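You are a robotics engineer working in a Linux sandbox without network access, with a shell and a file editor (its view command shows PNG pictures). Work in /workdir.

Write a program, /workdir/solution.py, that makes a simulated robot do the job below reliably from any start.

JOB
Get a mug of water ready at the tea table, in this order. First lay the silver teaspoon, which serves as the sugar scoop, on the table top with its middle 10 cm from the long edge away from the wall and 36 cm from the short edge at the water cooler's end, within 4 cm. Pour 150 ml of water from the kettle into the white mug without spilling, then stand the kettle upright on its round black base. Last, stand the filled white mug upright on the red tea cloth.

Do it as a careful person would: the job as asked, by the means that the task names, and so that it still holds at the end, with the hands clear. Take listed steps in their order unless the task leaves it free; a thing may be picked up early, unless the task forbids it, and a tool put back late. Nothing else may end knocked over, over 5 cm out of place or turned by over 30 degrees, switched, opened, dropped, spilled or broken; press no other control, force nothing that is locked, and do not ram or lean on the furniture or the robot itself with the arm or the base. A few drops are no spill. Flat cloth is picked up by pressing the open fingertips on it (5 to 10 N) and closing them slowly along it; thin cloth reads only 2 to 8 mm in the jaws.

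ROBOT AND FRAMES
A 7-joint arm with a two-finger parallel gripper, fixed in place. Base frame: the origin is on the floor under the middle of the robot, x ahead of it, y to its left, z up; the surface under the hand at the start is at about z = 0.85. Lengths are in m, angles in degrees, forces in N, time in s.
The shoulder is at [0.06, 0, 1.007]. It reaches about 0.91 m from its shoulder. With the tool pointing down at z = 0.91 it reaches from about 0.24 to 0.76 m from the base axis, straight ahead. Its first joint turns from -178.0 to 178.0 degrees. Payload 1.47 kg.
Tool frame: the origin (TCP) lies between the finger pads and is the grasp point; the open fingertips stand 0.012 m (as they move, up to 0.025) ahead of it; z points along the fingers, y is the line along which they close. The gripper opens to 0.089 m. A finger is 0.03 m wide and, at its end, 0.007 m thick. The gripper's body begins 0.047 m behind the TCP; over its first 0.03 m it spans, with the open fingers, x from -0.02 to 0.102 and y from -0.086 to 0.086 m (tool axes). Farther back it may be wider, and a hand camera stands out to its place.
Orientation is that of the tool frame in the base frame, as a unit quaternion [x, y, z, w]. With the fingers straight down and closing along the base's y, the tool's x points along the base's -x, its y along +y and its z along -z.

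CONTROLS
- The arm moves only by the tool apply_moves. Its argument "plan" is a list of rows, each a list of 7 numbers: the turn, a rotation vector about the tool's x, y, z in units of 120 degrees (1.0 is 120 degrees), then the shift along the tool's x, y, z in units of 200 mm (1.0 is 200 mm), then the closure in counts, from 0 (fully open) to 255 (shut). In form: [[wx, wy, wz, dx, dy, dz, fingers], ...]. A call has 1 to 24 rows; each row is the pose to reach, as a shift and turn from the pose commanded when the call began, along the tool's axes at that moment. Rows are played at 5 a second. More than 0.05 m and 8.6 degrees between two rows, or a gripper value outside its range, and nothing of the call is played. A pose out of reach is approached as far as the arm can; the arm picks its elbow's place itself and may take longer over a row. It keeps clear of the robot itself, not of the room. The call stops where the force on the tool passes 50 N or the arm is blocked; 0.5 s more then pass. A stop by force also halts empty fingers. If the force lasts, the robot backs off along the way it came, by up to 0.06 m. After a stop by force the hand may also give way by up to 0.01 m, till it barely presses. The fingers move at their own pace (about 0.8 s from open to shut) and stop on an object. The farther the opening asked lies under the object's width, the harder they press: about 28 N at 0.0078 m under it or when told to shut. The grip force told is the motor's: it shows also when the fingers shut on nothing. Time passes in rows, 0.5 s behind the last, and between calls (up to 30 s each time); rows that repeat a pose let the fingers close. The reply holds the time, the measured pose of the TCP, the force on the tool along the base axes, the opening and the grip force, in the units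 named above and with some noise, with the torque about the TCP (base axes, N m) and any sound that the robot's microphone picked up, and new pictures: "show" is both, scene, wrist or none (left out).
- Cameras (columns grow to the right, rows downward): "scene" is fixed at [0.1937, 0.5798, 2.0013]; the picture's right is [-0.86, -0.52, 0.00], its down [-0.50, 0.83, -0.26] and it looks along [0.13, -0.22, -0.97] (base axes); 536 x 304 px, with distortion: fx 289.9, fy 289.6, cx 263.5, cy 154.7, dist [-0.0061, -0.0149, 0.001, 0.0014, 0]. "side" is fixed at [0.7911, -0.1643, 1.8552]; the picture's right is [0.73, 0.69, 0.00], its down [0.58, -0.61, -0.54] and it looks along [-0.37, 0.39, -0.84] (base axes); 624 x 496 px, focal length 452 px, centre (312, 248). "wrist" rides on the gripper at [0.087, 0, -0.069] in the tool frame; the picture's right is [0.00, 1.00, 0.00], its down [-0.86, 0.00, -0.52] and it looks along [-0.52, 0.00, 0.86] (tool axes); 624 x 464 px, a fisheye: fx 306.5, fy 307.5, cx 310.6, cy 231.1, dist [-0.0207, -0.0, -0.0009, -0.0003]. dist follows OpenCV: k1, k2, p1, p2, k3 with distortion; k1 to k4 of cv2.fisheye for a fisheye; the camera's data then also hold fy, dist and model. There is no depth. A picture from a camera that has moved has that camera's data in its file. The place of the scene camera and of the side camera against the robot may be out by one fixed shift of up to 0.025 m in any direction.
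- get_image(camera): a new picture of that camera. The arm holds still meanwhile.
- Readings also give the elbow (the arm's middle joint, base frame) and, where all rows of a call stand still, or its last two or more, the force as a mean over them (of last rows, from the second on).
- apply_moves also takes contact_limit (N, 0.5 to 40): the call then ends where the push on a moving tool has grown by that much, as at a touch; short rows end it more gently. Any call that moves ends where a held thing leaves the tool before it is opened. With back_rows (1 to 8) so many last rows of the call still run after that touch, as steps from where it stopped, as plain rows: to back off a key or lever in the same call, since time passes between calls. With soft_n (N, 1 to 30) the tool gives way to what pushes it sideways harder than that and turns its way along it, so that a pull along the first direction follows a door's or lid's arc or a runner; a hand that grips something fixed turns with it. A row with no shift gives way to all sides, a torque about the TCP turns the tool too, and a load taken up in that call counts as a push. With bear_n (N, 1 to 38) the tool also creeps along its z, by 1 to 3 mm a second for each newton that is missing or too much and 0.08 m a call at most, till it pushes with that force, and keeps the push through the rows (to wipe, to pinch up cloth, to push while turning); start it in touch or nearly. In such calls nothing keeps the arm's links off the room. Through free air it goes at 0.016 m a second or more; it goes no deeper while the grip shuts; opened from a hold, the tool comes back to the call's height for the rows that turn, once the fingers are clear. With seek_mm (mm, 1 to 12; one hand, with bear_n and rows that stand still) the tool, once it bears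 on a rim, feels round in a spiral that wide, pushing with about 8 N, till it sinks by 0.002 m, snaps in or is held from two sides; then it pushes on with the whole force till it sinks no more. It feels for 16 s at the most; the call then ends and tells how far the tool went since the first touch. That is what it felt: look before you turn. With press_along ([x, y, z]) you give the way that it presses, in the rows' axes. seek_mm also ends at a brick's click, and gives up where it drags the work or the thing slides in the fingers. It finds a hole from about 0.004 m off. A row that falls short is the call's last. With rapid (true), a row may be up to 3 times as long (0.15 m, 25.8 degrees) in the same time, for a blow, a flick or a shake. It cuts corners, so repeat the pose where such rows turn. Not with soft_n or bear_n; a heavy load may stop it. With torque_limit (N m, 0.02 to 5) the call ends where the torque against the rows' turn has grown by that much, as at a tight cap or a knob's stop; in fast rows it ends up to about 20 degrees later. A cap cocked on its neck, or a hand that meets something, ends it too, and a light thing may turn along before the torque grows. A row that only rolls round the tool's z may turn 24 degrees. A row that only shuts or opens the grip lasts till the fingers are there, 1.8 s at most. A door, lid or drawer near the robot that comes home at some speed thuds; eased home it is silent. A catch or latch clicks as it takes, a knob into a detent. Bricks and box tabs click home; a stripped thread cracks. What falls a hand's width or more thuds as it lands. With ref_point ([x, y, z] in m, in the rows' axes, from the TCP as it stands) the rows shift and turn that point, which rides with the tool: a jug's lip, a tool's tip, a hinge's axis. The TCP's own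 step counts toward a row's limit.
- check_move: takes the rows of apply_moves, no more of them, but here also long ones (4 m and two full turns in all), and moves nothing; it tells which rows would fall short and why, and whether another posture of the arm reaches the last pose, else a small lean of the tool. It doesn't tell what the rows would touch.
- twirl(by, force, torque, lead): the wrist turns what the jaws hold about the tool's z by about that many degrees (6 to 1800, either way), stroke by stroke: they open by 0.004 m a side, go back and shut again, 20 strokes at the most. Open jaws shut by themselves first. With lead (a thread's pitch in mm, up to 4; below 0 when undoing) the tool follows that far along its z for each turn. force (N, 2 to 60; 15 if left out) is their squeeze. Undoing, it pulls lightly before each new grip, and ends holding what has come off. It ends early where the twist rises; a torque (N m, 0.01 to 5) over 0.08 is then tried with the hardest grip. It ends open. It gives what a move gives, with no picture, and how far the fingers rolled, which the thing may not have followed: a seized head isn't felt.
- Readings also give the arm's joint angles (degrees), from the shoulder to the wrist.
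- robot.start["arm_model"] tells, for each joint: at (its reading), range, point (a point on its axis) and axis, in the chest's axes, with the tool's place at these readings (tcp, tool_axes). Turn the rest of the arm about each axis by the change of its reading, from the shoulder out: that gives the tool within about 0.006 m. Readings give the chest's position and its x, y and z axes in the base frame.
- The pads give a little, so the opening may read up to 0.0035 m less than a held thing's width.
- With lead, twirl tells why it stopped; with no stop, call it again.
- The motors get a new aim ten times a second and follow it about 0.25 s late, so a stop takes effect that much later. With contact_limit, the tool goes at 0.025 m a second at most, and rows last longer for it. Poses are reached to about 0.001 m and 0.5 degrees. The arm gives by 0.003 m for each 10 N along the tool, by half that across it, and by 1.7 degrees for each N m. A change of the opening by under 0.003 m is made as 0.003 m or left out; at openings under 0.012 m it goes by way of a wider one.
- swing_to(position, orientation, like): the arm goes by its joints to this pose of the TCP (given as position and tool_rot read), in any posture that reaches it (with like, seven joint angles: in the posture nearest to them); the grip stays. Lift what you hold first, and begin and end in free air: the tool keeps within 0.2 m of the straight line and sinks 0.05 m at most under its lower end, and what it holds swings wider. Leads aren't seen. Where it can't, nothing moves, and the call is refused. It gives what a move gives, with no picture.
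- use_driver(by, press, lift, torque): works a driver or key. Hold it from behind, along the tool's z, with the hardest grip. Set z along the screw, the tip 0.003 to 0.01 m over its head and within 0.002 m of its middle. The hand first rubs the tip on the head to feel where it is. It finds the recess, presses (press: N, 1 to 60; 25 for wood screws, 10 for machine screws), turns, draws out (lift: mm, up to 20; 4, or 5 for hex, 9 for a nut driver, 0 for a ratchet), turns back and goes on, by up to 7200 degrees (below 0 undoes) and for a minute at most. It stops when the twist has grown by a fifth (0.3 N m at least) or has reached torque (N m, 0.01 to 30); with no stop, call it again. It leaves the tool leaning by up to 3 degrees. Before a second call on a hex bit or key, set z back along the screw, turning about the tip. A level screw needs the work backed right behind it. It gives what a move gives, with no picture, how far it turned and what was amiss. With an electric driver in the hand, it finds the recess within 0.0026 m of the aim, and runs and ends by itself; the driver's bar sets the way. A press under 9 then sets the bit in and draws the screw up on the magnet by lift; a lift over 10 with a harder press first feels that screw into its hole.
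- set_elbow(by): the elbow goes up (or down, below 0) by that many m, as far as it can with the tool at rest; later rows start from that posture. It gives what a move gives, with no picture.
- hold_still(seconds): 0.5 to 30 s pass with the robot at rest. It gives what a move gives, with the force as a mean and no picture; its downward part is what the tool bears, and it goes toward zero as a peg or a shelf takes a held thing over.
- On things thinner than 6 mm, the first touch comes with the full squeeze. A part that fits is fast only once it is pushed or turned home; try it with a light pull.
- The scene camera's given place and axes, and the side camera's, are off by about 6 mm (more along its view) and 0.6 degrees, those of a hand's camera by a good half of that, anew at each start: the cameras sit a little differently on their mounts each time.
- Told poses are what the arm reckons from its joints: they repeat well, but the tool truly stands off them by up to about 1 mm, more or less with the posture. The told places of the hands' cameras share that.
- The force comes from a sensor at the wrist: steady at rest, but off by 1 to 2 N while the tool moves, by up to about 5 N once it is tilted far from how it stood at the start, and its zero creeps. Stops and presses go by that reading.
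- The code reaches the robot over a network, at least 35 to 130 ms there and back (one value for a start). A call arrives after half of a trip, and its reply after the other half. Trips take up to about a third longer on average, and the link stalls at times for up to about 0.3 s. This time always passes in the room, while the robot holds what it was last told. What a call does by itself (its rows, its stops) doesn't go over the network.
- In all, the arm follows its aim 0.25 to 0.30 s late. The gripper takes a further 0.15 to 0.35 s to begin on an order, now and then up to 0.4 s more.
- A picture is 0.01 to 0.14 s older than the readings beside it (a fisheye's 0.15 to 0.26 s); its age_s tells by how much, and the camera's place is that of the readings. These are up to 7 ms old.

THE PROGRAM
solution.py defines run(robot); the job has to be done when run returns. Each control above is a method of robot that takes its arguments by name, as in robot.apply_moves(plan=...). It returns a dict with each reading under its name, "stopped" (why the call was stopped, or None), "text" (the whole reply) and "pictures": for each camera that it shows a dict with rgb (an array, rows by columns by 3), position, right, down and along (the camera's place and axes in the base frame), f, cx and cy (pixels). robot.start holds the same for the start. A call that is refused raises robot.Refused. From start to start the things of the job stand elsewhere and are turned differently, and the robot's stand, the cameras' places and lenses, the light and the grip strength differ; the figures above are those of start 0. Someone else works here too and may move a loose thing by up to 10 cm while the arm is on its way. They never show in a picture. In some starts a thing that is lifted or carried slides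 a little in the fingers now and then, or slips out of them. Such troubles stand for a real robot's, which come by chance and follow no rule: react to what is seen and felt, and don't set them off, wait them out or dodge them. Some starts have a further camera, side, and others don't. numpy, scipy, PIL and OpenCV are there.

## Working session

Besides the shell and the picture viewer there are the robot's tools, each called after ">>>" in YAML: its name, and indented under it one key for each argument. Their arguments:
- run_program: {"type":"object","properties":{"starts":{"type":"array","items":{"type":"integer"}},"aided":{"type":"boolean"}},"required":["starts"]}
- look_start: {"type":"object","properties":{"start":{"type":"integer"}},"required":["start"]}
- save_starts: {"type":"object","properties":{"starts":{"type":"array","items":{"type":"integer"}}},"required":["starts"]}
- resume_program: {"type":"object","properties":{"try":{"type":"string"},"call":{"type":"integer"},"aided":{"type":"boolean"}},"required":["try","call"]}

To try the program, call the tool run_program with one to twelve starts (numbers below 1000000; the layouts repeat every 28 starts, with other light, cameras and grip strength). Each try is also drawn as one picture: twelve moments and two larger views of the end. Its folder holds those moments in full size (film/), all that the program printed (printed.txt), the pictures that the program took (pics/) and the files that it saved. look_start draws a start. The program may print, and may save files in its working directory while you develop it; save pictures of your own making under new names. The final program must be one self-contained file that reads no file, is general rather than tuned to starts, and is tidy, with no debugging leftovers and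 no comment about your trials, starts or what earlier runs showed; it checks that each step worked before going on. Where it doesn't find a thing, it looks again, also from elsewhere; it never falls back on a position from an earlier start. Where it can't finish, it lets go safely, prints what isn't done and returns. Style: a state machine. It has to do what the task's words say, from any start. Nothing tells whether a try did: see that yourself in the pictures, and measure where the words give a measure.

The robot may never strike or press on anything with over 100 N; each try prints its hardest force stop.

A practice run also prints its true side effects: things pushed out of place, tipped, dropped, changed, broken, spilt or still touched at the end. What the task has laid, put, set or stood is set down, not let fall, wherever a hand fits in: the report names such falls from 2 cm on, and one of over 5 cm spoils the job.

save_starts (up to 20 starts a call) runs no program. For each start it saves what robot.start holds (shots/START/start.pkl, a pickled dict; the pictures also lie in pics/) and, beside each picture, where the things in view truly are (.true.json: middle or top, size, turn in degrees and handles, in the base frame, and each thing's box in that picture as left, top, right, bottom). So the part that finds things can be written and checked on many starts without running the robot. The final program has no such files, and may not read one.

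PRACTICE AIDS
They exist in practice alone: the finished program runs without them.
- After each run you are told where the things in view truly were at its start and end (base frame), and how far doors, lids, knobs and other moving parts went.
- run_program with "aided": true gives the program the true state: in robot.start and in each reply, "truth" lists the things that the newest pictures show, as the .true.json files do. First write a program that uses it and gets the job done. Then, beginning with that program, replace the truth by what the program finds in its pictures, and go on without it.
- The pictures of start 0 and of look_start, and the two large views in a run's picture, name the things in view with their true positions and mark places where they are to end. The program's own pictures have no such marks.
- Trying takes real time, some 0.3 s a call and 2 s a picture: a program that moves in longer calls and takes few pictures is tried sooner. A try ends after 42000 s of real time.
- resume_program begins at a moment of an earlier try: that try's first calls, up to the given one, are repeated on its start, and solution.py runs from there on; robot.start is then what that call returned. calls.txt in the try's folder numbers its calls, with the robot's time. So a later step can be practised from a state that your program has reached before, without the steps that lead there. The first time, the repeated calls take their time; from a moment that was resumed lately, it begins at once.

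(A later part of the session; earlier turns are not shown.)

>>> run_program:
  starts: [69,82,71,72,68,58,57,65,76,63,74,66]
  aided: true

```text
start 69: the program ran to its end; ended at 219 s after 112 calls; force stops 0; side effects: none; picture: runs/013_start69/film.png
truly, at the start (base frame, m): teaspoon middle [0.429, 0.201, 0.951], turned -135.0 degrees; tea table top top [0.463, 0.322, 0.85], turned -45.0 degrees; kettle middle [0.403, 0.518, 0.948], turned 45.0 degrees; mug middle [0.416, 0.188, 0.897], turned -135.0 degrees; kettle base middle [0.254, 0.652, 0.861], turned 34.0 degrees; tea cloth middle [0.611, 0.042, 0.851], its own corners [[0.467, 0.054, 0.851], [0.621, -0.098, 0.851], [0.749, 0.028, 0.851], [0.595, 0.181, 0.851]], 100% lying open; kettle lid middle [0.383, 0.499, 1.049], turned to -0.0 degrees (shut 0.0, open 82.0); mug middle [0.539, 0.426, 0.897], turned -135.0 degrees; kettle switch middle [0.488, 0.466, 0.872], turned to -0.0 degrees (shut 0.0, open 14.0); mug middle [0.637, 0.325, 0.897], turned -25.0 degrees
truly, at the end (base frame, m): teaspoon middle [0.303, 0.306, 0.857], turned -136.0 degrees; tea table top top [0.463, 0.322, 0.85], turned -45.0 degrees; kettle middle [0.274, 0.632, 0.964], turned -43.0 degrees; mug middle [0.598, 0.028, 0.898], turned -135.0 degrees; kettle base middle [0.254, 0.652, 0.861], turned 34.0 degrees; tea cloth middle [0.611, 0.042, 0.851], its own corners [[0.467, 0.054, 0.851], [0.621, -0.098, 0.851], [0.749, 0.028, 0.851], [0.595, 0.181, 0.851]], 100% lying open; kettle lid middle [0.254, 0.652, 1.065], turned to -0.0 degrees (shut 0.0, open 82.0); kettle switch middle [0.226, 0.545, 0.888], turned to 0.0 degrees (shut 0.0, open 14.0)
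truly, parts that move: kettle lid turns from 0 (shut) to 82 (open) degrees: -0 at the start, -0 to -0 on the way, -0 at the end; kettle switch turns from 0 (shut) to 14 (open) degrees: -0 at the start, -0 to -0 on the way, 0 at the end
>> survey call 0 t 0.0
>> take_spoon call 8 t 12.2
>> lay_spoon call 16 t 28.4
>> survey call 22 t 43.3
>> take_kettle call 30 t 54.3
>> make_room call 30 t 54.3
>> survey call 42 t 83.4
>> take_kettle call 50 t 95.3
   in hand [ 0. -2.  1.] [-2.7 -5.   3.2]
>> dry pour 62 weight 13.75
   room 0.011 yaw 1 carry 0.13
   in hand [-0. -1. -1.] [-4.4 -8.1  5.8]
   tilt bias 0.39
   in hand [-0. -3.  1.] [-4.2  0.1  5.9]
   in hand [-0. -2.  1.] [-4.8 -4.9  6.6]
>> seat_kettle call 73 t 143.3
   in hand [ 0. -2. -0.] [-5.3 -9.   8.1]
>> survey call 82 t 169.5
>> take_mug call 90 t 180.3
mug weight 2.8000000000000003
>> set_mug call 99 t 199.1
>> survey call 105 t 210.8
Done, with about 150 ml of water in the mug.
calls 112 sim 219.0 cpu 8 wall 1323

start 82: the program ran to its end; ended at 73 s after 41 calls; force stops 0; side effects: kettle is still touched; picture: runs/013_start82/film.png
truly, at the start (base frame, m): teaspoon middle [0.413, 0.288, 0.951], turned -135.0 degrees; tea table top top [0.463, 0.393, 0.85], turned -45.0 degrees; kettle middle [0.29, 0.448, 0.948], turned -54.0 degrees; mug middle [0.4, 0.275, 0.897], turned -135.0 degrees; kettle base middle [0.218, 0.701, 0.861], turned -45.0 degrees; tea cloth middle [0.611, 0.113, 0.851], its own corners [[0.467, 0.124, 0.851], [0.621, -0.028, 0.851], [0.749, 0.099, 0.851], [0.595, 0.251, 0.851]], 100% lying open; kettle lid middle [0.274, 0.471, 1.049], turned to -0.0 degrees (shut 0.0, open 82.0); kettle switch middle [0.226, 0.372, 0.872], turned to -0.0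 degrees (shut 0.0, open 14.0); mug middle [0.523, 0.513, 0.897], turned -135.0 degrees
truly, at the end (base frame, m): teaspoon middle [0.413, 0.288, 0.951], turned -135.0 degrees; tea table top top [0.463, 0.393, 0.85], turned -45.0 degrees; kettle middle [0.298, 0.423, 0.969], turned -69.0 degrees; mug middle [0.4, 0.275, 0.897], turned -135.0 degrees; kettle base middle [0.218, 0.701, 0.861], turned -45.0 degrees; tea cloth middle [0.611, 0.113, 0.851], its own corners [[0.467, 0.124, 0.851], [0.621, -0.028, 0.851], [0.749, 0.099, 0.851], [0.595, 0.251, 0.851]], 100% lying open; kettle lid middle [0.279, 0.47, 1.061], turned to -0.0 degrees (shut 0.0, open 82.0); kettle switch middle [0.223, 0.351, 0.899], turned to -0.0 degrees (shut 0.0, open 14.0); mug middle [0.523, 0.513, 0.897], turned -135.0 degrees; mug middle [0.621, 0.412, 0.897], turned -25.0 degrees
truly, parts that move: kettle lid turns from 0 (shut) to 82 (open) degrees: -0 at the start, -0 to -0 on the way, -0 at the end; kettle switch turns from 0 (shut) to 14 (open) degrees: -0 at the start, -0 to -0 on the way, -0 at the end
>> survey call 0 t 0.0
>> take_spoon call 8 t 12.5
>> make_room call 8 t 12.5
MAKE_ROOM: a move was cut short (the tool is off its way)
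>> recover call 17 t 36.4
RECOVER: a move was cut short (the tool is off its way)
>> recover call 19 t 40.3
RECOVER: a move was cut short (the tool is off its way)
>> recover call 21 t 43.3
RECOVER: a move was cut short (the tool is off its way)
>> recover call 23 t 46.3
RECOVER: a move was cut short (the tool is off its way)
>> recover call 25 t 49.3
RECOVER: a move was cut short (the tool is off its way)
>> recover call 27 t 52.2
RECOVER: a move was cut short (the tool is off its way)
>> recover call 29 t 55.4
RECOVER: a move was cut short (the tool is off its way)
>> recover call 31 t 58.3
RECOVER: a move was cut short (the tool is off its way)
>> recover call 33 t 61.1
RECOVER: a move was cut short (the tool is off its way)
>> recover call 35 t 64.1
RECOVER: a move was cut short (the tool is off its way)
>> recover call 37 t 67.1
RECOVER: a move was cut short (the tool is off its way)
>> recover call 39 t 69.9
RECOVER: a move was cut short (the tool is off its way)
>> give_up call 41 t 72.8
Not done: the teaspoon is not laid at its place.
Not done: the water is not poured.
Not done: the kettle is not on its base.
Not done: the mug is not on the tea cloth.
calls 41 sim 72.8 cpu 8 wall 516

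start 71: the program ran to its end; ended at 111 s after 61 calls; force stops 0; side effects: none; picture: runs/013_start71/film.png
truly, at the start (base frame, m): teaspoon middle [0.41, 0.291, 0.951], turned -135.0 degrees; tea table top top [0.463, 0.393, 0.85], turned -45.0 degrees; kettle middle [0.302, 0.504, 0.948], turned 41.0 degrees; mug middle [0.397, 0.278, 0.897], turned -135.0 degrees; kettle base middle [0.137, 0.614, 0.861], turned -42.0 degrees; tea cloth middle [0.611, 0.113, 0.851], its own corners [[0.467, 0.124, 0.851], [0.621, -0.028, 0.851], [0.749, 0.099, 0.851], [0.595, 0.251, 0.851]], 100% lying open; kettle lid middle [0.28, 0.486, 1.049], turned to -0.0 degrees (shut 0.0, open 82.0); kettle switch middle [0.383, 0.446, 0.872], turned to -0.0 degrees (shut 0.0, open 14.0)
truly, at the end (base frame, m): teaspoon middle [0.311, 0.354, 0.857], turned -134.0 degrees; tea table top top [0.463, 0.393, 0.85], turned -45.0 degrees; kettle middle [0.307, 0.492, 0.948], turned 30.0 degrees; mug middle [0.397, 0.278, 0.897], turned -135.0 degrees; kettle base middle [0.137, 0.614, 0.861], turned -42.0 degrees; tea cloth middle [0.611, 0.113, 0.851], its own corners [[0.467, 0.124, 0.851], [0.621, -0.028, 0.851], [0.749, 0.099, 0.851], [0.595, 0.251, 0.851]], 100% lying open; kettle lid middle [0.282, 0.479, 1.049], turned to -0.0 degrees (shut 0.0, open 82.0); kettle switch middle [0.376, 0.42, 0.872], turned to 0.0 degrees (shut 0.0, open 14.0)
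truly, parts that move: kettle lid turns from 0 (shut) to 82 (open) degrees: -0 at the start, -0 to -0 on the way, -0 at the end; kettle switch turns from 0 (shut) to 14 (open) degrees: -0 at the start, -0 to -0 on the way, 0 at the end
>> survey call 0 t 0.0
>> take_spoon call 8 t 11.7
>> lay_spoon call 16 t 29.3
>> survey call 22 t 43.9
>> take_kettle call 30 t 54.9
   in hand [ 1. -0. -1.] [-2.5 -6.5  3.2]
>> dry pour 42 weight 13.399999999999999
POUR: no room to pour
>> recover call 42 t 79.4
   in hand [ 0. -1. -1.] [-4.5 -8.8  6.1]
>> survey call 49 t 92.7
SURVEY: a move was cut short (the tool is off its way)
>> recover call 50 t 96.3
>> survey call 50 t 96.3
SURVEY: a move was cut short (the tool is off its way)
>> recover call 51 t 97.6
>> survey call 51 t 97.6
SURVEY: a move was cut short (the tool is off its way)
>> recover call 52 t 99.0
>> survey call 52 t 99.0
SURVEY: a move was cut short (the tool is off its way)
>> recover call 53 t 100.3
>> survey call 53 t 100.3
SURVEY: a move was cut short (the tool is off its way)
>> recover call 54 t 101.7
>> survey call 54 t 101.7
SURVEY: a move was cut short (the tool is off its way)
>> recover call 55 t 103.0
>> survey call 55 t 103.0
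SURVEY: a move was cut short (the tool is off its way)
>> recover call 56 t 104.4
>> survey call 56 t 104.4
SURVEY: a move was cut short (the tool is off its way)
>> recover call 57 t 105.8
>> survey call 57 t 105.8
SURVEY: a move was cut short (the tool is off its way)
>> recover call 58 t 107.1
>> survey call 58 t 107.1
SURVEY: a move was cut short (the tool is off its way)
>> recover call 59 t 108.4
>> survey call 59 t 108.4
SURVEY: a move was cut short (the tool is off its way)
>> recover call 60 t 109.7
>> survey call 60 t 109.7
SURVEY: a move was cut short (the tool is off its way)
>> give_up call 61 t 111.1
Not done: the water is not poured.
Not done: the kettle is not on its base.
Not done: the mug is not on the tea cloth.
calls 61 sim 111.1 cpu 7 wall 677

start 72: the program ran to its end; ended at 199 s after 110 calls; force stops 0; side effects: none; picture: runs/013_start72/film.png
truly, at the start (base frame, m): teaspoon middle [0.531, 0.241, 0.951], turned -135.0 degrees; tea table top top [0.569, 0.357, 0.85], turned -45.0 degrees; kettle middle [0.421, 0.676, 0.948], turned -42.0 degrees; mug middle [0.518, 0.228, 0.897], turned -135.0 degrees; kettle base middle [0.252, 0.558, 0.861], turned 123.0 degrees; tea cloth middle [0.717, 0.078, 0.851], its own corners [[0.573, 0.089, 0.851], [0.727, -0.063, 0.851], [0.855, 0.064, 0.851], [0.701, 0.216, 0.851]], 100% lying open
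truly, at the end (base frame, m): teaspoon middle [0.419, 0.347, 0.857], turned -150.0 degrees; tea table top top [0.569, 0.357, 0.85], turned -45.0 degrees; kettle middle [0.267, 0.535, 0.964], turned -50.0 degrees; mug middle [0.518, 0.228, 0.897], turned -140.0 degrees; kettle base middle [0.252, 0.558, 0.861], turned 123.0 degrees; tea cloth middle [0.717, 0.078, 0.851], its own corners [[0.573, 0.089, 0.851], [0.727, -0.063, 0.851], [0.855, 0.064, 0.851], [0.701, 0.216, 0.851]], 100% lying open; kettle lid middle [0.25, 0.557, 1.065], turned to -0.0 degrees (shut 0.0, open 82.0)
truly, parts that move: kettle lid turns from 0 (shut) to 82 (open) degrees: -0 at the start, -0 to -0 on the way, -0 at the end; kettle switch turns from 0 (shut) to 14 (open) degrees: -0 at the start, -0 to -0 on the way, 0 at the end
>> survey call 0 t 0.0
>> take_spoon call 8 t 12.3
>> lay_spoon call 16 t 29.0
   [stop] 18 stopped in row 7: the held thing left the tool; the commanded pose is now the measured one
LAY_SPOON: a move was cut short (stopped in row 7: the held thing left the tool; the commanded pose is now the measured one)
>> recover call 18 t 35.5
>> survey call 20 t 40.0
>> take_kettle call 28 t 51.4
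   in hand [ 0. -1.  0.] [-1.6 -3.   2.5]
>> dry pour 40 weight 13.979999999999999
   room 0.030 yaw -27 carry 0.13
   in hand [-1.  0. -1.] [ -8.1 -13.7 -10.7]
   tilt bias 0.0
   in hand [ 0. -3.  4.] [-15.5  -2.3 -15.5]
   in hand [ 1. -4.  4.] [-20.8  -4.1  -9.4]
>> seat_kettle call 52 t 106.2
   in hand [-0. -3.  3.] [-24.2  -8.   -6.4]
>> survey call 61 t 129.3
SURVEY: there is no free way
>> recover call 66 t 138.5
>> survey call 66 t 138.5
SURVEY: there is no free way
>> recover call 70 t 144.1
>> survey call 70 t 144.1
SURVEY: there is no free way
>> recover call 74 t 149.5
>> survey call 74 t 149.5
SURVEY: there is no free way
>> recover call 78 t 154.8
>> survey call 78 t 154.8
SURVEY: there is no free way
>> recover call 82 t 160.2
>> survey call 82 t 160.2
SURVEY: there is no free way
>> recover call 86 t 165.8
>> survey call 86 t 165.8
SURVEY: there is no free way
>> recover call 90 t 171.3
>> survey call 90 t 171.3
SURVEY: there is no free way
>> recover call 94 t 176.8
>> survey call 94 t 176.8
SURVEY: there is no free way
>> recover call 98 t 182.3
>> survey call 98 t 182.3
SURVEY: there is no free way
>> recover call 102 t 187.9
>> survey call 102 t 187.9
SURVEY: there is no free way
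>> recover call 106 t 193.4
>> survey call 106 t 193.4
SURVEY: there is no free way
>> give_up call 110 t 198.9
Not done: the mug is not on the tea cloth.
calls 110 sim 198.9 cpu 11 wall 1258

start 68: the program ran to its end; ended at 222 s after 137 calls; force stops 0; side effects: none; picture: runs/013_start68/film.png
truly, at the start (base frame, m): teaspoon middle [0.474, 0.226, 0.951], turned -135.0 degrees; tea table top top [0.498, 0.357, 0.85], turned -45.0 degrees; kettle middle [0.434, 0.498, 0.948], turned -135.0 degrees; mug middle [0.461, 0.214, 0.897], turned -135.0 degrees; kettle base middle [0.353, 0.719, 0.861], turned -143.0 degrees; tea cloth middle [0.646, 0.078, 0.851], its own corners [[0.502, 0.089, 0.851], [0.656, -0.063, 0.851], [0.784, 0.064, 0.851], [0.63, 0.216, 0.851]], 100% lying open; kettle lid middle [0.454, 0.517, 1.049], turned to -0.0 degrees (shut 0.0, open 82.0); kettle switch middle [0.348, 0.549, 0.872], turned to -0.0 degrees (shut 0.0, open 14.0)
truly, at the end (base frame, m): teaspoon middle [0.34, 0.34, 0.857], turned -151.0 degrees; tea table top top [0.498, 0.357, 0.85], turned -45.0 degrees; kettle middle [0.327, 0.719, 0.964], turned 179.0 degrees; mug middle [0.461, 0.214, 0.897], turned -135.0 degrees; kettle base middle [0.353, 0.719, 0.861], turned -143.0 degrees; tea cloth middle [0.646, 0.078, 0.851], its own corners [[0.502, 0.089, 0.851], [0.656, -0.063, 0.851], [0.784, 0.064, 0.851], [0.63, 0.216, 0.851]], 100% lying open; lid middle [0.827, 0.191, 1.017], turned -45.0 degrees
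truly, parts that move: kettle lid turns from 0 (shut) to 82 (open) degrees: -0 at the start, -0 to -0 on the way, -0 at the end; kettle switch turns from 0 (shut) to 14 (open) degrees: -0 at the start, -0 to -0 on the way, 0 at the end
>> survey call 0 t 0.0
>> take_spoon call 8 t 12.5
>> lay_spoon call 16 t 29.0
>> survey call 22 t 44.7
>> take_kettle call 30 t 56.2
   in hand [-0. -1. -0.] [ 1.6 -1.2 -1.6]
>> dry pour 42 weight 12.6
   room 0.026 yaw -195 carry 0.13
   in hand [-1. -2.  1.] [ 4.  -3.6 -4.7]
   s05 [12.37, 12.34, 12.4, 12.41, 12.37, 12.42, 12.39]
   m05 [12.0, 12.06, 12.05, 12.31, 12.06]
   m15 [12.04, 12.17, 12.06, 12.37]
   tilt bias 0.27
   in hand [-1. -0.  1.] [ 3.9 -0.1 -4.7]
   in hand [-1. -1.  0.] [ 4.1 -0.2 -5.1]
>> seat_kettle call 78 t 141.3
   in hand [-1. -1.  0.] [ 4.6 -2.1 -5.3]
>> survey call 87 t 162.9
>> take_mug call 95 t 175.1
TAKE_MUG: there is no free way
>> recover call 95 t 175.1
>> survey call 95 t 175.1
>> take_mug call 102 t 182.4
TAKE_MUG: there is no free way
>> recover call 102 t 182.4
>> survey call 102 t 182.4
>> take_mug call 109 t 190.2
TAKE_MUG: there is no free way
>> recover call 109 t 190.2
>> survey call 109 t 190.2
>> take_mug call 116 t 198.1
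TAKE_MUG: there is no free way
>> recover call 116 t 198.1
>> survey call 116 t 198.1
>> take_mug call 123 t 206.0
TAKE_MUG: there is no free way
>> recover call 123 t 206.0
>> survey call 123 t 206.0
>> take_mug call 130 t 213.9
TAKE_MUG: there is no free way
>> recover call 130 t 213.9
>> survey call 130 t 213.9
>> give_up call 137 t 221.7
Not done: the mug is not on the tea cloth.
calls 137 sim 221.7 cpu 16 wall 1380

start 58: the program ran to its end; ended at 187 s after 85 calls; force stops 0; side effects: none; picture: runs/013_start58/film.png
truly, at the start (base frame, m): teaspoon middle [0.434, 0.135, 0.951], turned -135.0 degrees; tea table top top [0.463, 0.322, 0.85], turned -45.0 degrees; kettle middle [0.393, 0.407, 0.948], turned -135.0 degrees; mug middle [0.421, 0.122, 0.897], turned -135.0 degrees; kettle base middle [0.116, 0.481, 0.861], turned -157.0 degrees; tea cloth middle [0.611, 0.042, 0.851], its own corners [[0.467, 0.054, 0.851], [0.621, -0.098, 0.851], [0.749, 0.028, 0.851], [0.595, 0.181, 0.851]], 100% lying open; kettle lid middle [0.413, 0.426, 1.049], turned to -0.0 degrees (shut 0.0, open 82.0); kettle switch middle [0.307, 0.458, 0.872], turned to -0.0 degrees (shut 0.0, open 14.0)
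truly, at the end (base frame, m): teaspoon middle [0.286, 0.292, 0.857], turned -180.0 degrees; tea table top top [0.463, 0.322, 0.85], turned -45.0 degrees; kettle middle [0.094, 0.495, 0.964], turned 151.0 degrees; mug middle [0.421, 0.122, 0.897], turned -135.0 degrees; kettle base middle [0.116, 0.481, 0.861], turned -157.0 degrees; tea cloth middle [0.611, 0.042, 0.851], its own corners [[0.467, 0.054, 0.851], [0.621, -0.098, 0.851], [0.749, 0.028, 0.851], [0.595, 0.181, 0.851]], 100% lying open; lid middle [0.792, 0.156, 1.017], turned -45.0 degrees
truly, parts that move: kettle lid turns from 0 (shut) to 82 (open) degrees: -0 at the start, -0 to -0 on the way, -0 at the end; kettle switch turns from 0 (shut) to 14 (open) degrees: -0 at the start, -0 to -0 on the way, 0 at the end
>> survey call 0 t 0.0
>> take_spoon call 8 t 11.9
>> lay_spoon call 17 t 35.8
>> survey call 27 t 72.6
>> take_kettle call 36 t 87.7
   in hand [-1. -1. -0.] [ 1.1 -0.9 -1.1]
>> dry pour 48 weight 13.62
   room 0.014 yaw -180 carry 0.04
   in hand [-1. -2.  0.] [ 2.2 -1.2 -2.5]
   tilt bias 0.12
   in hand [-1. -2.  1.] [ 1.4 -0.3 -2.4]
   in hand [-1. -1.  1.] [ 1.8 -0.6 -2.6]
>> seat_kettle call 59 t 140.1
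   in hand [-2. -2.  0.] [ 1.9 -1.6 -2.4]
>> survey call 67 t 158.1
SURVEY: a move was cut short (the tool is off its way)
>> recover call 73 t 170.0
>> survey call 73 t 170.0
SURVEY: a move was cut short (the tool is off its way)
>> recover call 74 t 171.4
>> survey call 74 t 171.4
SURVEY: a move was cut short (the tool is off its way)
>> recover call 75 t 172.7
>> survey call 75 t 172.7
SURVEY: a move was cut short (the tool is off its way)
>> recover call 76 t 174.2
>> survey call 76 t 174.2
SURVEY: a move was cut short (the tool is off its way)
>> recover call 77 t 175.5
>> survey call 77 t 175.5
SURVEY: a move was cut short (the tool is off its way)
>> recover call 78 t 176.9
>> survey call 78 t 176.9
SURVEY: a move was cut short (the tool is off its way)
>> recover call 79 t 178.2
>> survey call 79 t 178.2
SURVEY: a move was cut short (the tool is off its way)
>> recover call 80 t 179.6
>> survey call 80 t 179.6
SURVEY: a move was cut short (the tool is off its way)
>> recover call 81 t 181.0
>> survey call 81 t 181.0
SURVEY: a move was cut short (the tool is off its way)
>> recover call 82 t 182.4
>> survey call 82 t 182.4
SURVEY: a move was cut short (the tool is off its way)
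>> recover call 83 t 183.8
>> survey call 83 t 183.8
SURVEY: a move was cut short (the tool is off its way)
>> recover call 84 t 185.2
>> survey call 84 t 185.2
SURVEY: a move was cut short (the tool is off its way)
>> give_up call 85 t 186.6
Not done: the mug is not on the tea cloth.
calls 85 sim 186.6 cpu 11 wall 1143

start 57: the program ran to its end; ended at 211 s after 117 calls; force stops 0; side effects: none; picture: runs/013_start57/film.png
truly, at the start (base frame, m): teaspoon middle [0.562, 0.193, 0.951], turned -135.0 degrees; tea table top top [0.534, 0.322, 0.85], turned -45.0 degrees; kettle middle [0.521, 0.464, 0.948], turned -135.0 degrees; mug middle [0.549, 0.18, 0.897], turned -135.0 degrees; kettle base middle [0.29, 0.594, 0.861], turned -61.0 degrees; tea cloth middle [0.682, 0.042, 0.851], its own corners [[0.537, 0.054, 0.851], [0.692, -0.098, 0.851], [0.82, 0.028, 0.851], [0.665, 0.181, 0.851]], 100% lying open; kettle lid middle [0.541, 0.484, 1.049], turned to -0.0 degrees (shut 0.0, open 82.0)
truly, at the end (base frame, m): teaspoon middle [0.375, 0.305, 0.857], turned -166.0 degrees; tea table top top [0.534, 0.322, 0.85], turned -45.0 degrees; kettle middle [0.289, 0.569, 0.964], turned -90.0 degrees; mug middle [0.67, 0.028, 0.898], turned -135.0 degrees; kettle base middle [0.29, 0.595, 0.861], turned -61.0 degrees; tea cloth middle [0.682, 0.042, 0.851], its own corners [[0.537, 0.054, 0.851], [0.692, -0.098, 0.851], [0.82, 0.028, 0.851], [0.665, 0.181, 0.851]], 100% lying open; kettle lid middle [0.29, 0.597, 1.065], turned to -0.0 degrees (shut 0.0, open 82.0); kettle switch middle [0.192, 0.545, 0.888], turned to 0.0 degrees (shut 0.0, open 14.0)
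truly, parts that move: kettle lid turns from 0 (shut) to 82 (open) degrees: -0 at the start, -0 to -0 on the way, -0 at the end; kettle switch turns from 0 (shut) to 14 (open) degrees: -0 at the start, -0 to -0 on the way, 0 at the end
>> survey call 0 t 0.0
>> take_spoon call 8 t 12.5
>> lay_spoon call 16 t 29.4
>> survey call 22 t 46.2
>> take_kettle call 30 t 58.0
   in hand [-1.  0. -0.] [-1.7 -1.6  2. ]
>> dry pour 42 weight 12.459999999999999
   room 0.028 yaw -105 carry 0.13
   in hand [-1.  0.  0.] [-2.8 -1.8  3.4]
   s05 [12.16, 12.2, 12.19, 12.2, 12.21, 12.24, 12.25]
   m05 [12.27, 12.39, 12.42, 12.46, 12.32]
   m15 [12.31, 12.33, 12.3, 12.41]
   tilt bias -0.04
   in hand [-2. -0.  1.] [-3.1 -0.2  3.8]
   in hand [-1. -1.  1.] [-3.3 -0.4  4.6]
>> seat_kettle call 78 t 136.9
   in hand [-1.  0.  1.] [-4.3 -1.6  5. ]
>> survey call 87 t 157.8
>> take_mug call 95 t 169.6
mug weight 3.0900000000000003
>> set_mug call 104 t 189.7
>> survey call 110 t 201.3
Done, with about 150 ml of water in the mug.
calls 117 sim 210.5 cpu 8 wall 1318

start 65: the program ran to its end; ended at 246 s after 123 calls; force stops 0; side effects: none; picture: runs/013_start65/film.png
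truly, at the start (base frame, m): teaspoon middle [0.471, 0.172, 0.951], turned -135.0 degrees; tea table top top [0.498, 0.357, 0.85], turned -45.0 degrees; kettle middle [0.43, 0.444, 0.948], turned -135.0 degrees; mug middle [0.458, 0.159, 0.897], turned -135.0 degrees; kettle base middle [0.191, 0.567, 0.861], turned -153.0 degrees; tea cloth middle [0.646, 0.078, 0.851], its own corners [[0.502, 0.089, 0.851], [0.656, -0.063, 0.851], [0.784, 0.064, 0.851], [0.63, 0.216, 0.851]], 100% lying open; kettle lid middle [0.45, 0.463, 1.049], turned to -0.0 degrees (shut 0.0, open 82.0); kettle switch middle [0.344, 0.495, 0.872], turned to -0.0 degrees (shut 0.0, open 14.0)
truly, at the end (base frame, m): teaspoon middle [0.331, 0.32, 0.857], turned -165.0 degrees; tea table top top [0.498, 0.357, 0.85], turned -45.0 degrees; kettle middle [0.189, 0.545, 0.964], turned -92.0 degrees; mug middle [0.633, 0.065, 0.898], turned -135.0 degrees; kettle base middle [0.191, 0.57, 0.861], turned -155.0 degrees; tea cloth middle [0.646, 0.078, 0.851], its own corners [[0.502, 0.089, 0.851], [0.656, -0.063, 0.851], [0.784, 0.064, 0.851], [0.63, 0.216, 0.851]], 100% lying open; kettle lid middle [0.19, 0.573, 1.065], turned to -0.0 degrees (shut 0.0, open 82.0); kettle switch middle [0.092, 0.524, 0.888], turned to 0.0 degrees (shut 0.0, open 14.0)
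truly, parts that move: kettle lid turns from 0 (shut) to 82 (open) degrees: -0 at the start, -0 to -0 on the way, -0 at the end; kettle switch turns from 0 (shut) to 14 (open) degrees: -0 at the start, -0 to -0 on the way, 0 at the end
>> survey call 0 t 0.0
>> take_spoon call 8 t 12.5
>> lay_spoon call 17 t 36.3
>> survey call 27 t 72.1
>> take_kettle call 36 t 87.4
   in hand [-1. -0. -0.] [-3.1 -0.5  4.6]
>> dry pour 48 weight 12.870000000000001
   room 0.023 yaw -45 carry 0.13
   in hand [ 0. -1. -0.] [-3.2 -0.5  4.9]
   s05 [12.86, 12.86, 12.88, 12.88, 12.9, 12.9, 12.93]
   m05 [12.93, 12.99, 12.89, 12.69, 12.48]
   m15 [12.49, 12.83, 12.62, 12.89]
   tilt bias -0.12
   in hand [-0. -2. -1.] [-3.6 -0.3  5.1]
   in hand [-0. -1. -0.] [-3.9 -0.4  5.5]
>> seat_kettle call 84 t 170.3
   in hand [-1. -0.  0.] [-3.9 -0.6  5.3]
>> survey call 93 t 193.3
>> take_mug call 101 t 206.0
mug weight 3.0900000000000003
>> set_mug call 110 t 225.6
>> survey call 116 t 237.0
Done, with about 150 ml of water in the mug.
calls 123 sim 245.4 cpu 11 wall 1517

start 76: the program ran to its end; ended at 149 s after 68 calls; force stops 0; side effects: kettle tipped; kettle lid is still touched; kettle is still touched; picture: runs/013_start76/film.png
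truly, at the start (base frame, m): teaspoon middle [0.509, 0.14, 0.951], turned -135.0 degrees; tea table top top [0.534, 0.322, 0.85], turned -45.0 degrees; kettle middle [0.468, 0.412, 0.948], turned -135.0 degrees; mug middle [0.496, 0.127, 0.897], turned -135.0 degrees; kettle base middle [0.235, 0.543, 0.861], turned 100.0 degrees; tea cloth middle [0.682, 0.042, 0.851], its own corners [[0.537, 0.054, 0.851], [0.692, -0.098, 0.851], [0.82, 0.028, 0.851], [0.665, 0.181, 0.851]], 100% lying open
truly, at the end (base frame, m): teaspoon middle [0.37, 0.295, 0.857], turned -165.0 degrees; tea table top top [0.534, 0.322, 0.85], turned -45.0 degrees; kettle middle [0.273, 0.08, 1.023], turned -174.0 degrees; mug middle [0.496, 0.127, 0.897], turned -135.0 degrees; kettle base middle [0.235, 0.543, 0.861], turned 100.0 degrees; tea cloth middle [0.682, 0.042, 0.851], its own corners [[0.537, 0.054, 0.851], [0.692, -0.098, 0.851], [0.82, 0.028, 0.851], [0.665, 0.181, 0.851]], 100% lying open; kettle lid middle [0.365, 0.071, 1.071], turned to -0.0 degrees (shut 0.0, open 82.0); kettle switch middle [0.203, 0.181, 1.002], turned to -0.0 degrees (shut 0.0, open 14.0)
truly, parts that move: kettle lid turns from 0 (shut) to 82 (open) degrees: -0 at the start, -0 to -0 on the way, -0 at the end; kettle switch turns from 0 (shut) to 14 (open) degrees: -0 at the start, -0 to -0 on the way, -0 at the end
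>> survey call 0 t 0.0
>> take_spoon call 8 t 15.4
>> lay_spoon call 17 t 40.1
>> survey call 27 t 75.7
>> take_kettle call 36 t 91.1
   in hand [ 0. -1. -0.] [-1.2 -1.   1.5]
>> dry pour 48 weight 12.99
   room 0.025 yaw -120 carry 0.13
   in hand [ 7. -1.  2.] [-36.6 -38.3 -80.6]
   [stop] 56 stopped in row 6: the arm was blocked; the commanded pose is now the measured one
POUR: a move was cut short (stopped in row 6: the arm was blocked; the commanded pose is now the measured one)
>> recover call 56 t 134.6
RECOVER: a move was cut short (the tool is off its way)
>> recover call 57 t 135.7
RECOVER: a move was cut short (the tool is off its way)
>> recover call 58 t 137.1
RECOVER: a move was cut short (the tool is off its way)
>> recover call 59 t 138.2
RECOVER: a move was cut short (the tool is off its way)
>> recover call 60 t 139.4
RECOVER: a move was cut short (the tool is off its way)
>> recover call 61 t 140.6
RECOVER: a move was cut short (the tool is off its way)
>> recover call 62 t 141.9
RECOVER: a move was cut short (the tool is off its way)
>> recover call 63 t 143.2
RECOVER: a move was cut short (the tool is off its way)
>> recover call 64 t 144.3
RECOVER: a move was cut short (the tool is off its way)
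>> recover call 65 t 145.5
RECOVER: a move was cut short (the tool is off its way)
>> recover call 66 t 146.7
RECOVER: a move was cut short (the tool is off its way)
>> recover call 67 t 147.9
RECOVER: a move was cut short (the tool is off its way)
>> give_up call 68 t 149.1
Not done: the water is not poured.
Not done: the kettle is not on its base.
Not done: the mug is not on the tea cloth.
calls 68 sim 149.1 cpu 6 wall 1205

start 63: the program ran to its end; ended at 161 s after 82 calls; force stops 0; side effects: none; picture: runs/013_start63/film.png
truly, at the start (base frame, m): teaspoon middle [0.538, 0.234, 0.951], turned -135.0 degrees; tea table top top [0.569, 0.357, 0.85], turned -45.0 degrees; kettle middle [0.497, 0.505, 0.948], turned -135.0 degrees; mug middle [0.525, 0.221, 0.897], turned -135.0 degrees; kettle base middle [0.344, 0.646, 0.861], turned -45.0 degrees; tea cloth middle [0.717, 0.078, 0.851], its own corners [[0.573, 0.089, 0.851], [0.727, -0.063, 0.851], [0.855, 0.064, 0.851], [0.701, 0.216, 0.851]], 100% lying open
truly, at the end (base frame, m): teaspoon middle [0.41, 0.341, 0.857], turned -151.0 degrees; tea table top top [0.569, 0.357, 0.85], turned -45.0 degrees; kettle middle [0.332, 0.62, 0.964], turned -123.0 degrees; mug middle [0.525, 0.221, 0.897], turned -135.0 degrees; kettle base middle [0.344, 0.646, 0.861], turned -45.0 degrees; tea cloth middle [0.717, 0.078, 0.851], its own corners [[0.573, 0.089, 0.851], [0.727, -0.063, 0.851], [0.855, 0.064, 0.851], [0.701, 0.216, 0.851]], 100% lying open; lid middle [0.898, 0.191, 1.017], turned -45.0 degrees
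truly, parts that move: kettle lid turns from 0 (shut) to 82 (open) degrees: -0 at the start, -0 to -0 on the way, -0 at the end; kettle switch turns from 0 (shut) to 14 (open) degrees: -0 at the start, -0 to -0 on the way, 0 at the end; water cooler cold paddle turns from 0 (shut) to 22 (open) degrees: -0 at the start, -0 to -0 on the way, -0 at the end
>> survey call 0 t 0.0
>> take_spoon call 8 t 15.5
>> lay_spoon call 16 t 33.3
>> survey call 22 t 48.2
>> take_kettle call 30 t 59.4
   in hand [-1. -1.  1.] [ 2.2 -3.2 -2.4]
>> dry pour 42 weight 13.0
   room 0.029 yaw -120 carry 0.13
   in hand [-1.  1.  1.] [ 5.6 -7.5 -1. ]
   tilt bias -0.49
   in hand [0. 2. 3.] [ 6.4 -0.2 -1.4]
   in hand [-1.  2.  3.] [ 7.3 -1.7 -2.5]
>> seat_kettle call 53 t 107.8
   in hand [-0.  7.  4.] [10.3 -7.5  0.2]
>> survey call 62 t 127.7
SURVEY: a move was cut short (the tool is off its way)
>> recover call 66 t 137.6
>> survey call 66 t 137.6
SURVEY: a move was cut short (the tool is off its way)
>> recover call 71 t 145.5
>> survey call 71 t 145.5
SURVEY: a move was cut short (the tool is off its way)
>> recover call 72 t 147.0
>> survey call 72 t 147.0
SURVEY: a move was cut short (the tool is off its way)
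>> recover call 73 t 148.3
>> survey call 73 t 148.3
SURVEY: a move was cut short (the tool is off its way)
>> recover call 74 t 149.7
>> survey call 74 t 149.7
SURVEY: a move was cut short (the tool is off its way)
>> recover call 75 t 151.0
>> survey call 75 t 151.0
SURVEY: a move was cut short (the tool is off its way)
>> recover call 76 t 152.6
>> survey call 76 t 152.6
SURVEY: a move was cut short (the tool is off its way)
>> recover call 77 t 154.0
>> survey call 77 t 154.0
SURVEY: a move was cut short (the tool is off its way)
>> recover call 78 t 155.3
>> survey call 78 t 155.3
SURVEY: a move was cut short (the tool is off its way)
>> recover call 79 t 156.6
>> survey call 79 t 156.6
SURVEY: a move was cut short (the tool is off its way)
>> recover call 80 t 157.9
>> survey call 80 t 157.9
SURVEY: a move was cut short (the tool is off its way)
>> recover call 81 t 159.3
>> survey call 81 t 159.3
SURVEY: a move was cut short (the tool is off its way)
>> give_up call 82 t 160.7
Not done: the mug is not on the tea cloth.
calls 82 sim 160.7 cpu 8 wall 1043

start 74: the program ran to its end; ended at 245 s after 115 calls; force stops 0; side effects: none; picture: runs/013_start74/film.png
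truly, at the start (base frame, m): teaspoon middle [0.435, 0.137, 0.951], turned -135.0 degrees; tea table top top [0.463, 0.322, 0.85], turned -45.0 degrees; kettle middle [0.394, 0.408, 0.948], turned -135.0 degrees; mug middle [0.422, 0.124, 0.897], turned -135.0 degrees; kettle base middle [0.156, 0.559, 0.861], turned -55.0 degrees; tea cloth middle [0.611, 0.042, 0.851], its own corners [[0.467, 0.054, 0.851], [0.621, -0.098, 0.851], [0.749, 0.028, 0.851], [0.595, 0.181, 0.851]], 100% lying open; kettle lid middle [0.414, 0.428, 1.049], turned to -0.0 degrees (shut 0.0, open 82.0)
truly, at the end (base frame, m): teaspoon middle [0.287, 0.291, 0.857], turned 180.0 degrees; tea table top top [0.463, 0.322, 0.85], turned -45.0 degrees; kettle middle [0.145, 0.538, 0.964], turned -118.0 degrees; mug middle [0.595, 0.03, 0.898], turned -137.0 degrees; kettle base middle [0.157, 0.561, 0.861], turned -55.0 degrees; tea cloth middle [0.611, 0.042, 0.851], its own corners [[0.467, 0.054, 0.851], [0.621, -0.098, 0.851], [0.749, 0.028, 0.851], [0.595, 0.181, 0.851]], 100% lying open; kettle lid middle [0.158, 0.562, 1.065], turned to -0.0 degrees (shut 0.0, open 82.0); kettle switch middle [0.048, 0.562, 0.888], turned to 0.0 degrees (shut 0.0, open 14.0)
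truly, parts that move: kettle lid turns from 0 (shut) to 82 (open) degrees: -0 at the start, -0 to -0 on the way, -0 at the end; kettle switch turns from 0 (shut) to 14 (open) degrees: -0 at the start, -0 to -0 on the way, 0 at the end
>> survey call 0 t 0.0
>> take_spoon call 8 t 13.5
>> lay_spoon call 17 t 38.7
>> survey call 27 t 75.6
>> take_kettle call 36 t 90.8
   in hand [-1. -0. -0.] [ 1.8 -0.6 -2.9]
>> dry pour 48 weight 13.49
   room 0.013 yaw -180 carry 0.04
   in hand [ 0. -2.  1.] [ 3.5 -1.3 -4.5]
   tilt bias -0.77
   in hand [ 0. -1.  0.] [ 3.6  0.1 -4.2]
   in hand [ 1. -1.  1.] [ 4.  -0.3 -4.5]
>> seat_kettle call 59 t 141.5
   in hand [-1.  0. -0.] [ 3.8 -1.4 -4.4]
>> survey call 68 t 162.9
>> take_mug call 77 t 177.6
   [moved] 82 take_mug mug [0.056 0.021 0.   ] yaw -135.0 -132.0 tilt 0 tcp dist 0.05
   [moved] 84 take_mug mug [-0.012  0.024  0.001] yaw -132.0 -136.0 tilt 1 tcp dist 0.05
TAKE_MUG: the mug is not in the fingers
>> recover call 84 t 193.2
>> survey call 86 t 198.1
>> take_mug call 93 t 206.2
mug weight 3.14
>> set_mug call 102 t 226.3
>> survey call 108 t 236.8
Done, with about 150 ml of water in the mug.
calls 115 sim 245.2 cpu 13 wall 1532

start 66: the program ran to its end; ended at 190 s after 105 calls; force stops 0; side effects: none; picture: runs/013_start66/film.png
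truly, at the start (base frame, m): teaspoon middle [0.442, 0.259, 0.951], turned -135.0 degrees; tea table top top [0.463, 0.393, 0.85], turned -45.0 degrees; kettle middle [0.401, 0.531, 0.948], turned -135.0 degrees; mug middle [0.429, 0.246, 0.897], turned -135.0 degrees; kettle base middle [0.315, 0.734, 0.861], turned 53.0 degrees; tea cloth middle [0.611, 0.113, 0.851], its own corners [[0.467, 0.124, 0.851], [0.621, -0.028, 0.851], [0.749, 0.099, 0.851], [0.595, 0.251, 0.851]], 100% lying open; kettle lid middle [0.421, 0.55, 1.049], turned to -0.0 degrees (shut 0.0, open 82.0); kettle switch middle [0.315, 0.582, 0.872], turned to -0.0 degrees (shut 0.0, open 14.0); mug middle [0.552, 0.484, 0.897], turned -135.0 degrees; mug middle [0.649, 0.384, 0.897], turned -25.0 degrees
truly, at the end (base frame, m): teaspoon middle [0.304, 0.376, 0.857], turned -151.0 degrees; tea table top top [0.463, 0.393, 0.85], turned -45.0 degrees; kettle middle [0.288, 0.733, 0.964], turned 180.0 degrees; mug middle [0.429, 0.246, 0.897], turned -135.0 degrees; kettle base middle [0.315, 0.734, 0.861], turned 53.0 degrees; tea cloth middle [0.611, 0.113, 0.851], its own corners [[0.467, 0.124, 0.851], [0.621, -0.028, 0.851], [0.749, 0.099, 0.851], [0.595, 0.251, 0.851]], 100% lying open; lid middle [0.792, 0.226, 1.017], turned -45.0 degrees
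truly, parts that move: kettle lid turns from 0 (shut) to 82 (open) degrees: -0 at the start, -0 to -0 on the way, -0 at the end; kettle switch turns from 0 (shut) to 14 (open) degrees: -0 at the start, -0 to -0 on the way, 0 at the end
>> survey call 0 t 0.0
>> take_spoon call 8 t 12.6
>> lay_spoon call 16 t 29.5
>> survey call 22 t 45.4
>> take_kettle call 30 t 57.1
   in hand [-1.  0. -1.] [ 1.2 -1.6 -1.9]
>> dry pour 43 weight 12.61
   room 0.025 yaw -180 carry 0.13
   in hand [-1. -1. -1.] [ 3.5 -3.5 -3.9]
   s05 [13.27, 13.28, 13.28, 13.25, 13.26, 13.27, 13.27]
   m05 [13.03, 13.34, 13.33, 13.36, 13.31]
   m15 [13.3, 13.25, 13.17, 13.32]
   tilt bias 0.06
   in hand [-1. -1.  1.] [ 4.1 -0.1 -4.5]
   in hand [-1. -1.  0.] [ 3.9 -0.9 -4.9]
>> seat_kettle call 79 t 142.1
   in hand [-1. -0.  0.] [ 4.3 -1.8 -5.1]
>> survey call 87 t 161.4
SURVEY: a move was cut short (the tool is off its way)
>> recover call 93 t 173.1
>> survey call 93 t 173.1
SURVEY: a move was cut short (the tool is off its way)
>> recover call 94 t 174.5
>> survey call 94 t 174.5
SURVEY: a move was cut short (the tool is off its way)
>> recover call 95 t 176.0
>> survey call 95 t 176.0
SURVEY: a move was cut short (the tool is off its way)
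>> recover call 96 t 177.4
>> survey call 96 t 177.4
SURVEY: a move was cut short (the tool is off its way)
>> recover call 97 t 178.8
>> survey call 97 t 178.8
SURVEY: a move was cut short (the tool is off its way)
>> recover call 98 t 180.2
>> survey call 98 t 180.2
SURVEY: a move was cut short (the tool is off its way)
>> recover call 99 t 181.6
>> survey call 99 t 181.6
SURVEY: a move was cut short (the tool is off its way)
>> recover call 100 t 183.1
>> survey call 100 t 183.1
SURVEY: a move was cut short (the tool is off its way)
>> recover call 101 t 184.5
>> survey call 101 t 184.5
SURVEY: a move was cut short (the tool is off its way)
>> recover call 102 t 185.9
>> survey call 102 t 185.9
SURVEY: a move was cut short (the tool is off its way)
>> recover call 103 t 187.4
>> survey call 103 t 187.4
SURVEY: a move was cut short (the tool is off its way)
>> recover call 104 t 188.9
>> survey call 104 t 188.9
SURVEY: a move was cut short (the tool is off its way)
>> give_up call 105 t 190.3
Not done: the mug is not on the tea cloth.
calls 105 sim 190.3 cpu 9 wall 1202
```

```bash
cd /workdir; ls; ls runs; wc -l src/* dev/*.py; df -h /workdir | tail -1; ls runs/013_start57 runs/013_start57/pics | head -80
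```

```text
__pycache__
build.sh
dev
pics
runs
shots
solution.py
src
start0
003_start0
004_start0
005_start0
006_start0
007_start1
007_start2
008_start13
009_start0
010_start0
011_start0
012_start0
013_start57
013_start58
013_start63
013_start65
013_start66
013_start68
013_start69
013_start71
013_start72
013_start74
013_start76
013_start82
  147 src/a_head.py
  442 src/c_plan.py
   95 src/d_arm.py
  281 src/e_job.py
   32 src/w_world.py
   47 dev/calib.py
   40 dev/cam.py
    8 dev/common.py
   19 dev/dry.py
   30 dev/e1.py
   26 dev/e2.py
   29 dev/e3.py
   52 dev/e4.py
    5 dev/e5.py
    9 dev/jl.py
   41 dev/lib0.py
   11 dev/list.py
   12 dev/mont.py
   18 dev/n1.py
   25 dev/room.py
   15 dev/sheet.py
   64 dev/spy.py
   17 dev/t2.py
   11 dev/t3.py
   16 dev/t4.py
    6 dev/t5.py
   22 dev/tdbg.py
   26 dev/tp.py
   35 dev/truth_eyes.py
   10 dev/v1.py
 1591 total
/dev/vda        252G  1.7G   80G   3% /
runs/013_start57:
calls.txt
film
film.png
log.pkl
pics
printed.txt
solution.py

runs/013_start57/pics:
000_scene.json
000_scene.png
000_side.json
000_side.png
000_wrist.json
000_wrist.png
004_wrist.json
004_wrist.png
006_wrist.json
006_wrist.png
009_wrist.json
009_wrist.png
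010_scene.json
010_scene.png
015_wrist.json
015_wrist.png
032_wrist.json
032_wrist.png
035_wrist.json
035_wrist.png
037_wrist.json
037_wrist.png
038_scene.json
038_scene.png
043_wrist.json
043_wrist.png
049_wrist.json
049_wrist.png
053_wrist.json
053_wrist.png
057_scene.json
057_scene.png
058_wrist.json
058_wrist.png
059_wrist.json
059_wrist.png
093_wrist.json
093_wrist.png
096_wrist.json
096_wrist.png
097_scene.json
097_scene.png
102_wrist.json
102_wrist.png
111_wrist.json
111_wrist.png
113_wrist.json
113_wrist.png
115_wrist.json
115_wrist.png
116_scene.json
116_scene.png
119_wrist.json
119_wrist.png
129_wrist.json
129_wrist.png
136_wrist.json
136_wrist.png
138_wrist.json
138_wrist.png
140_wrist.json
140_wrist.png
141_scene.json
141_scene.png
```

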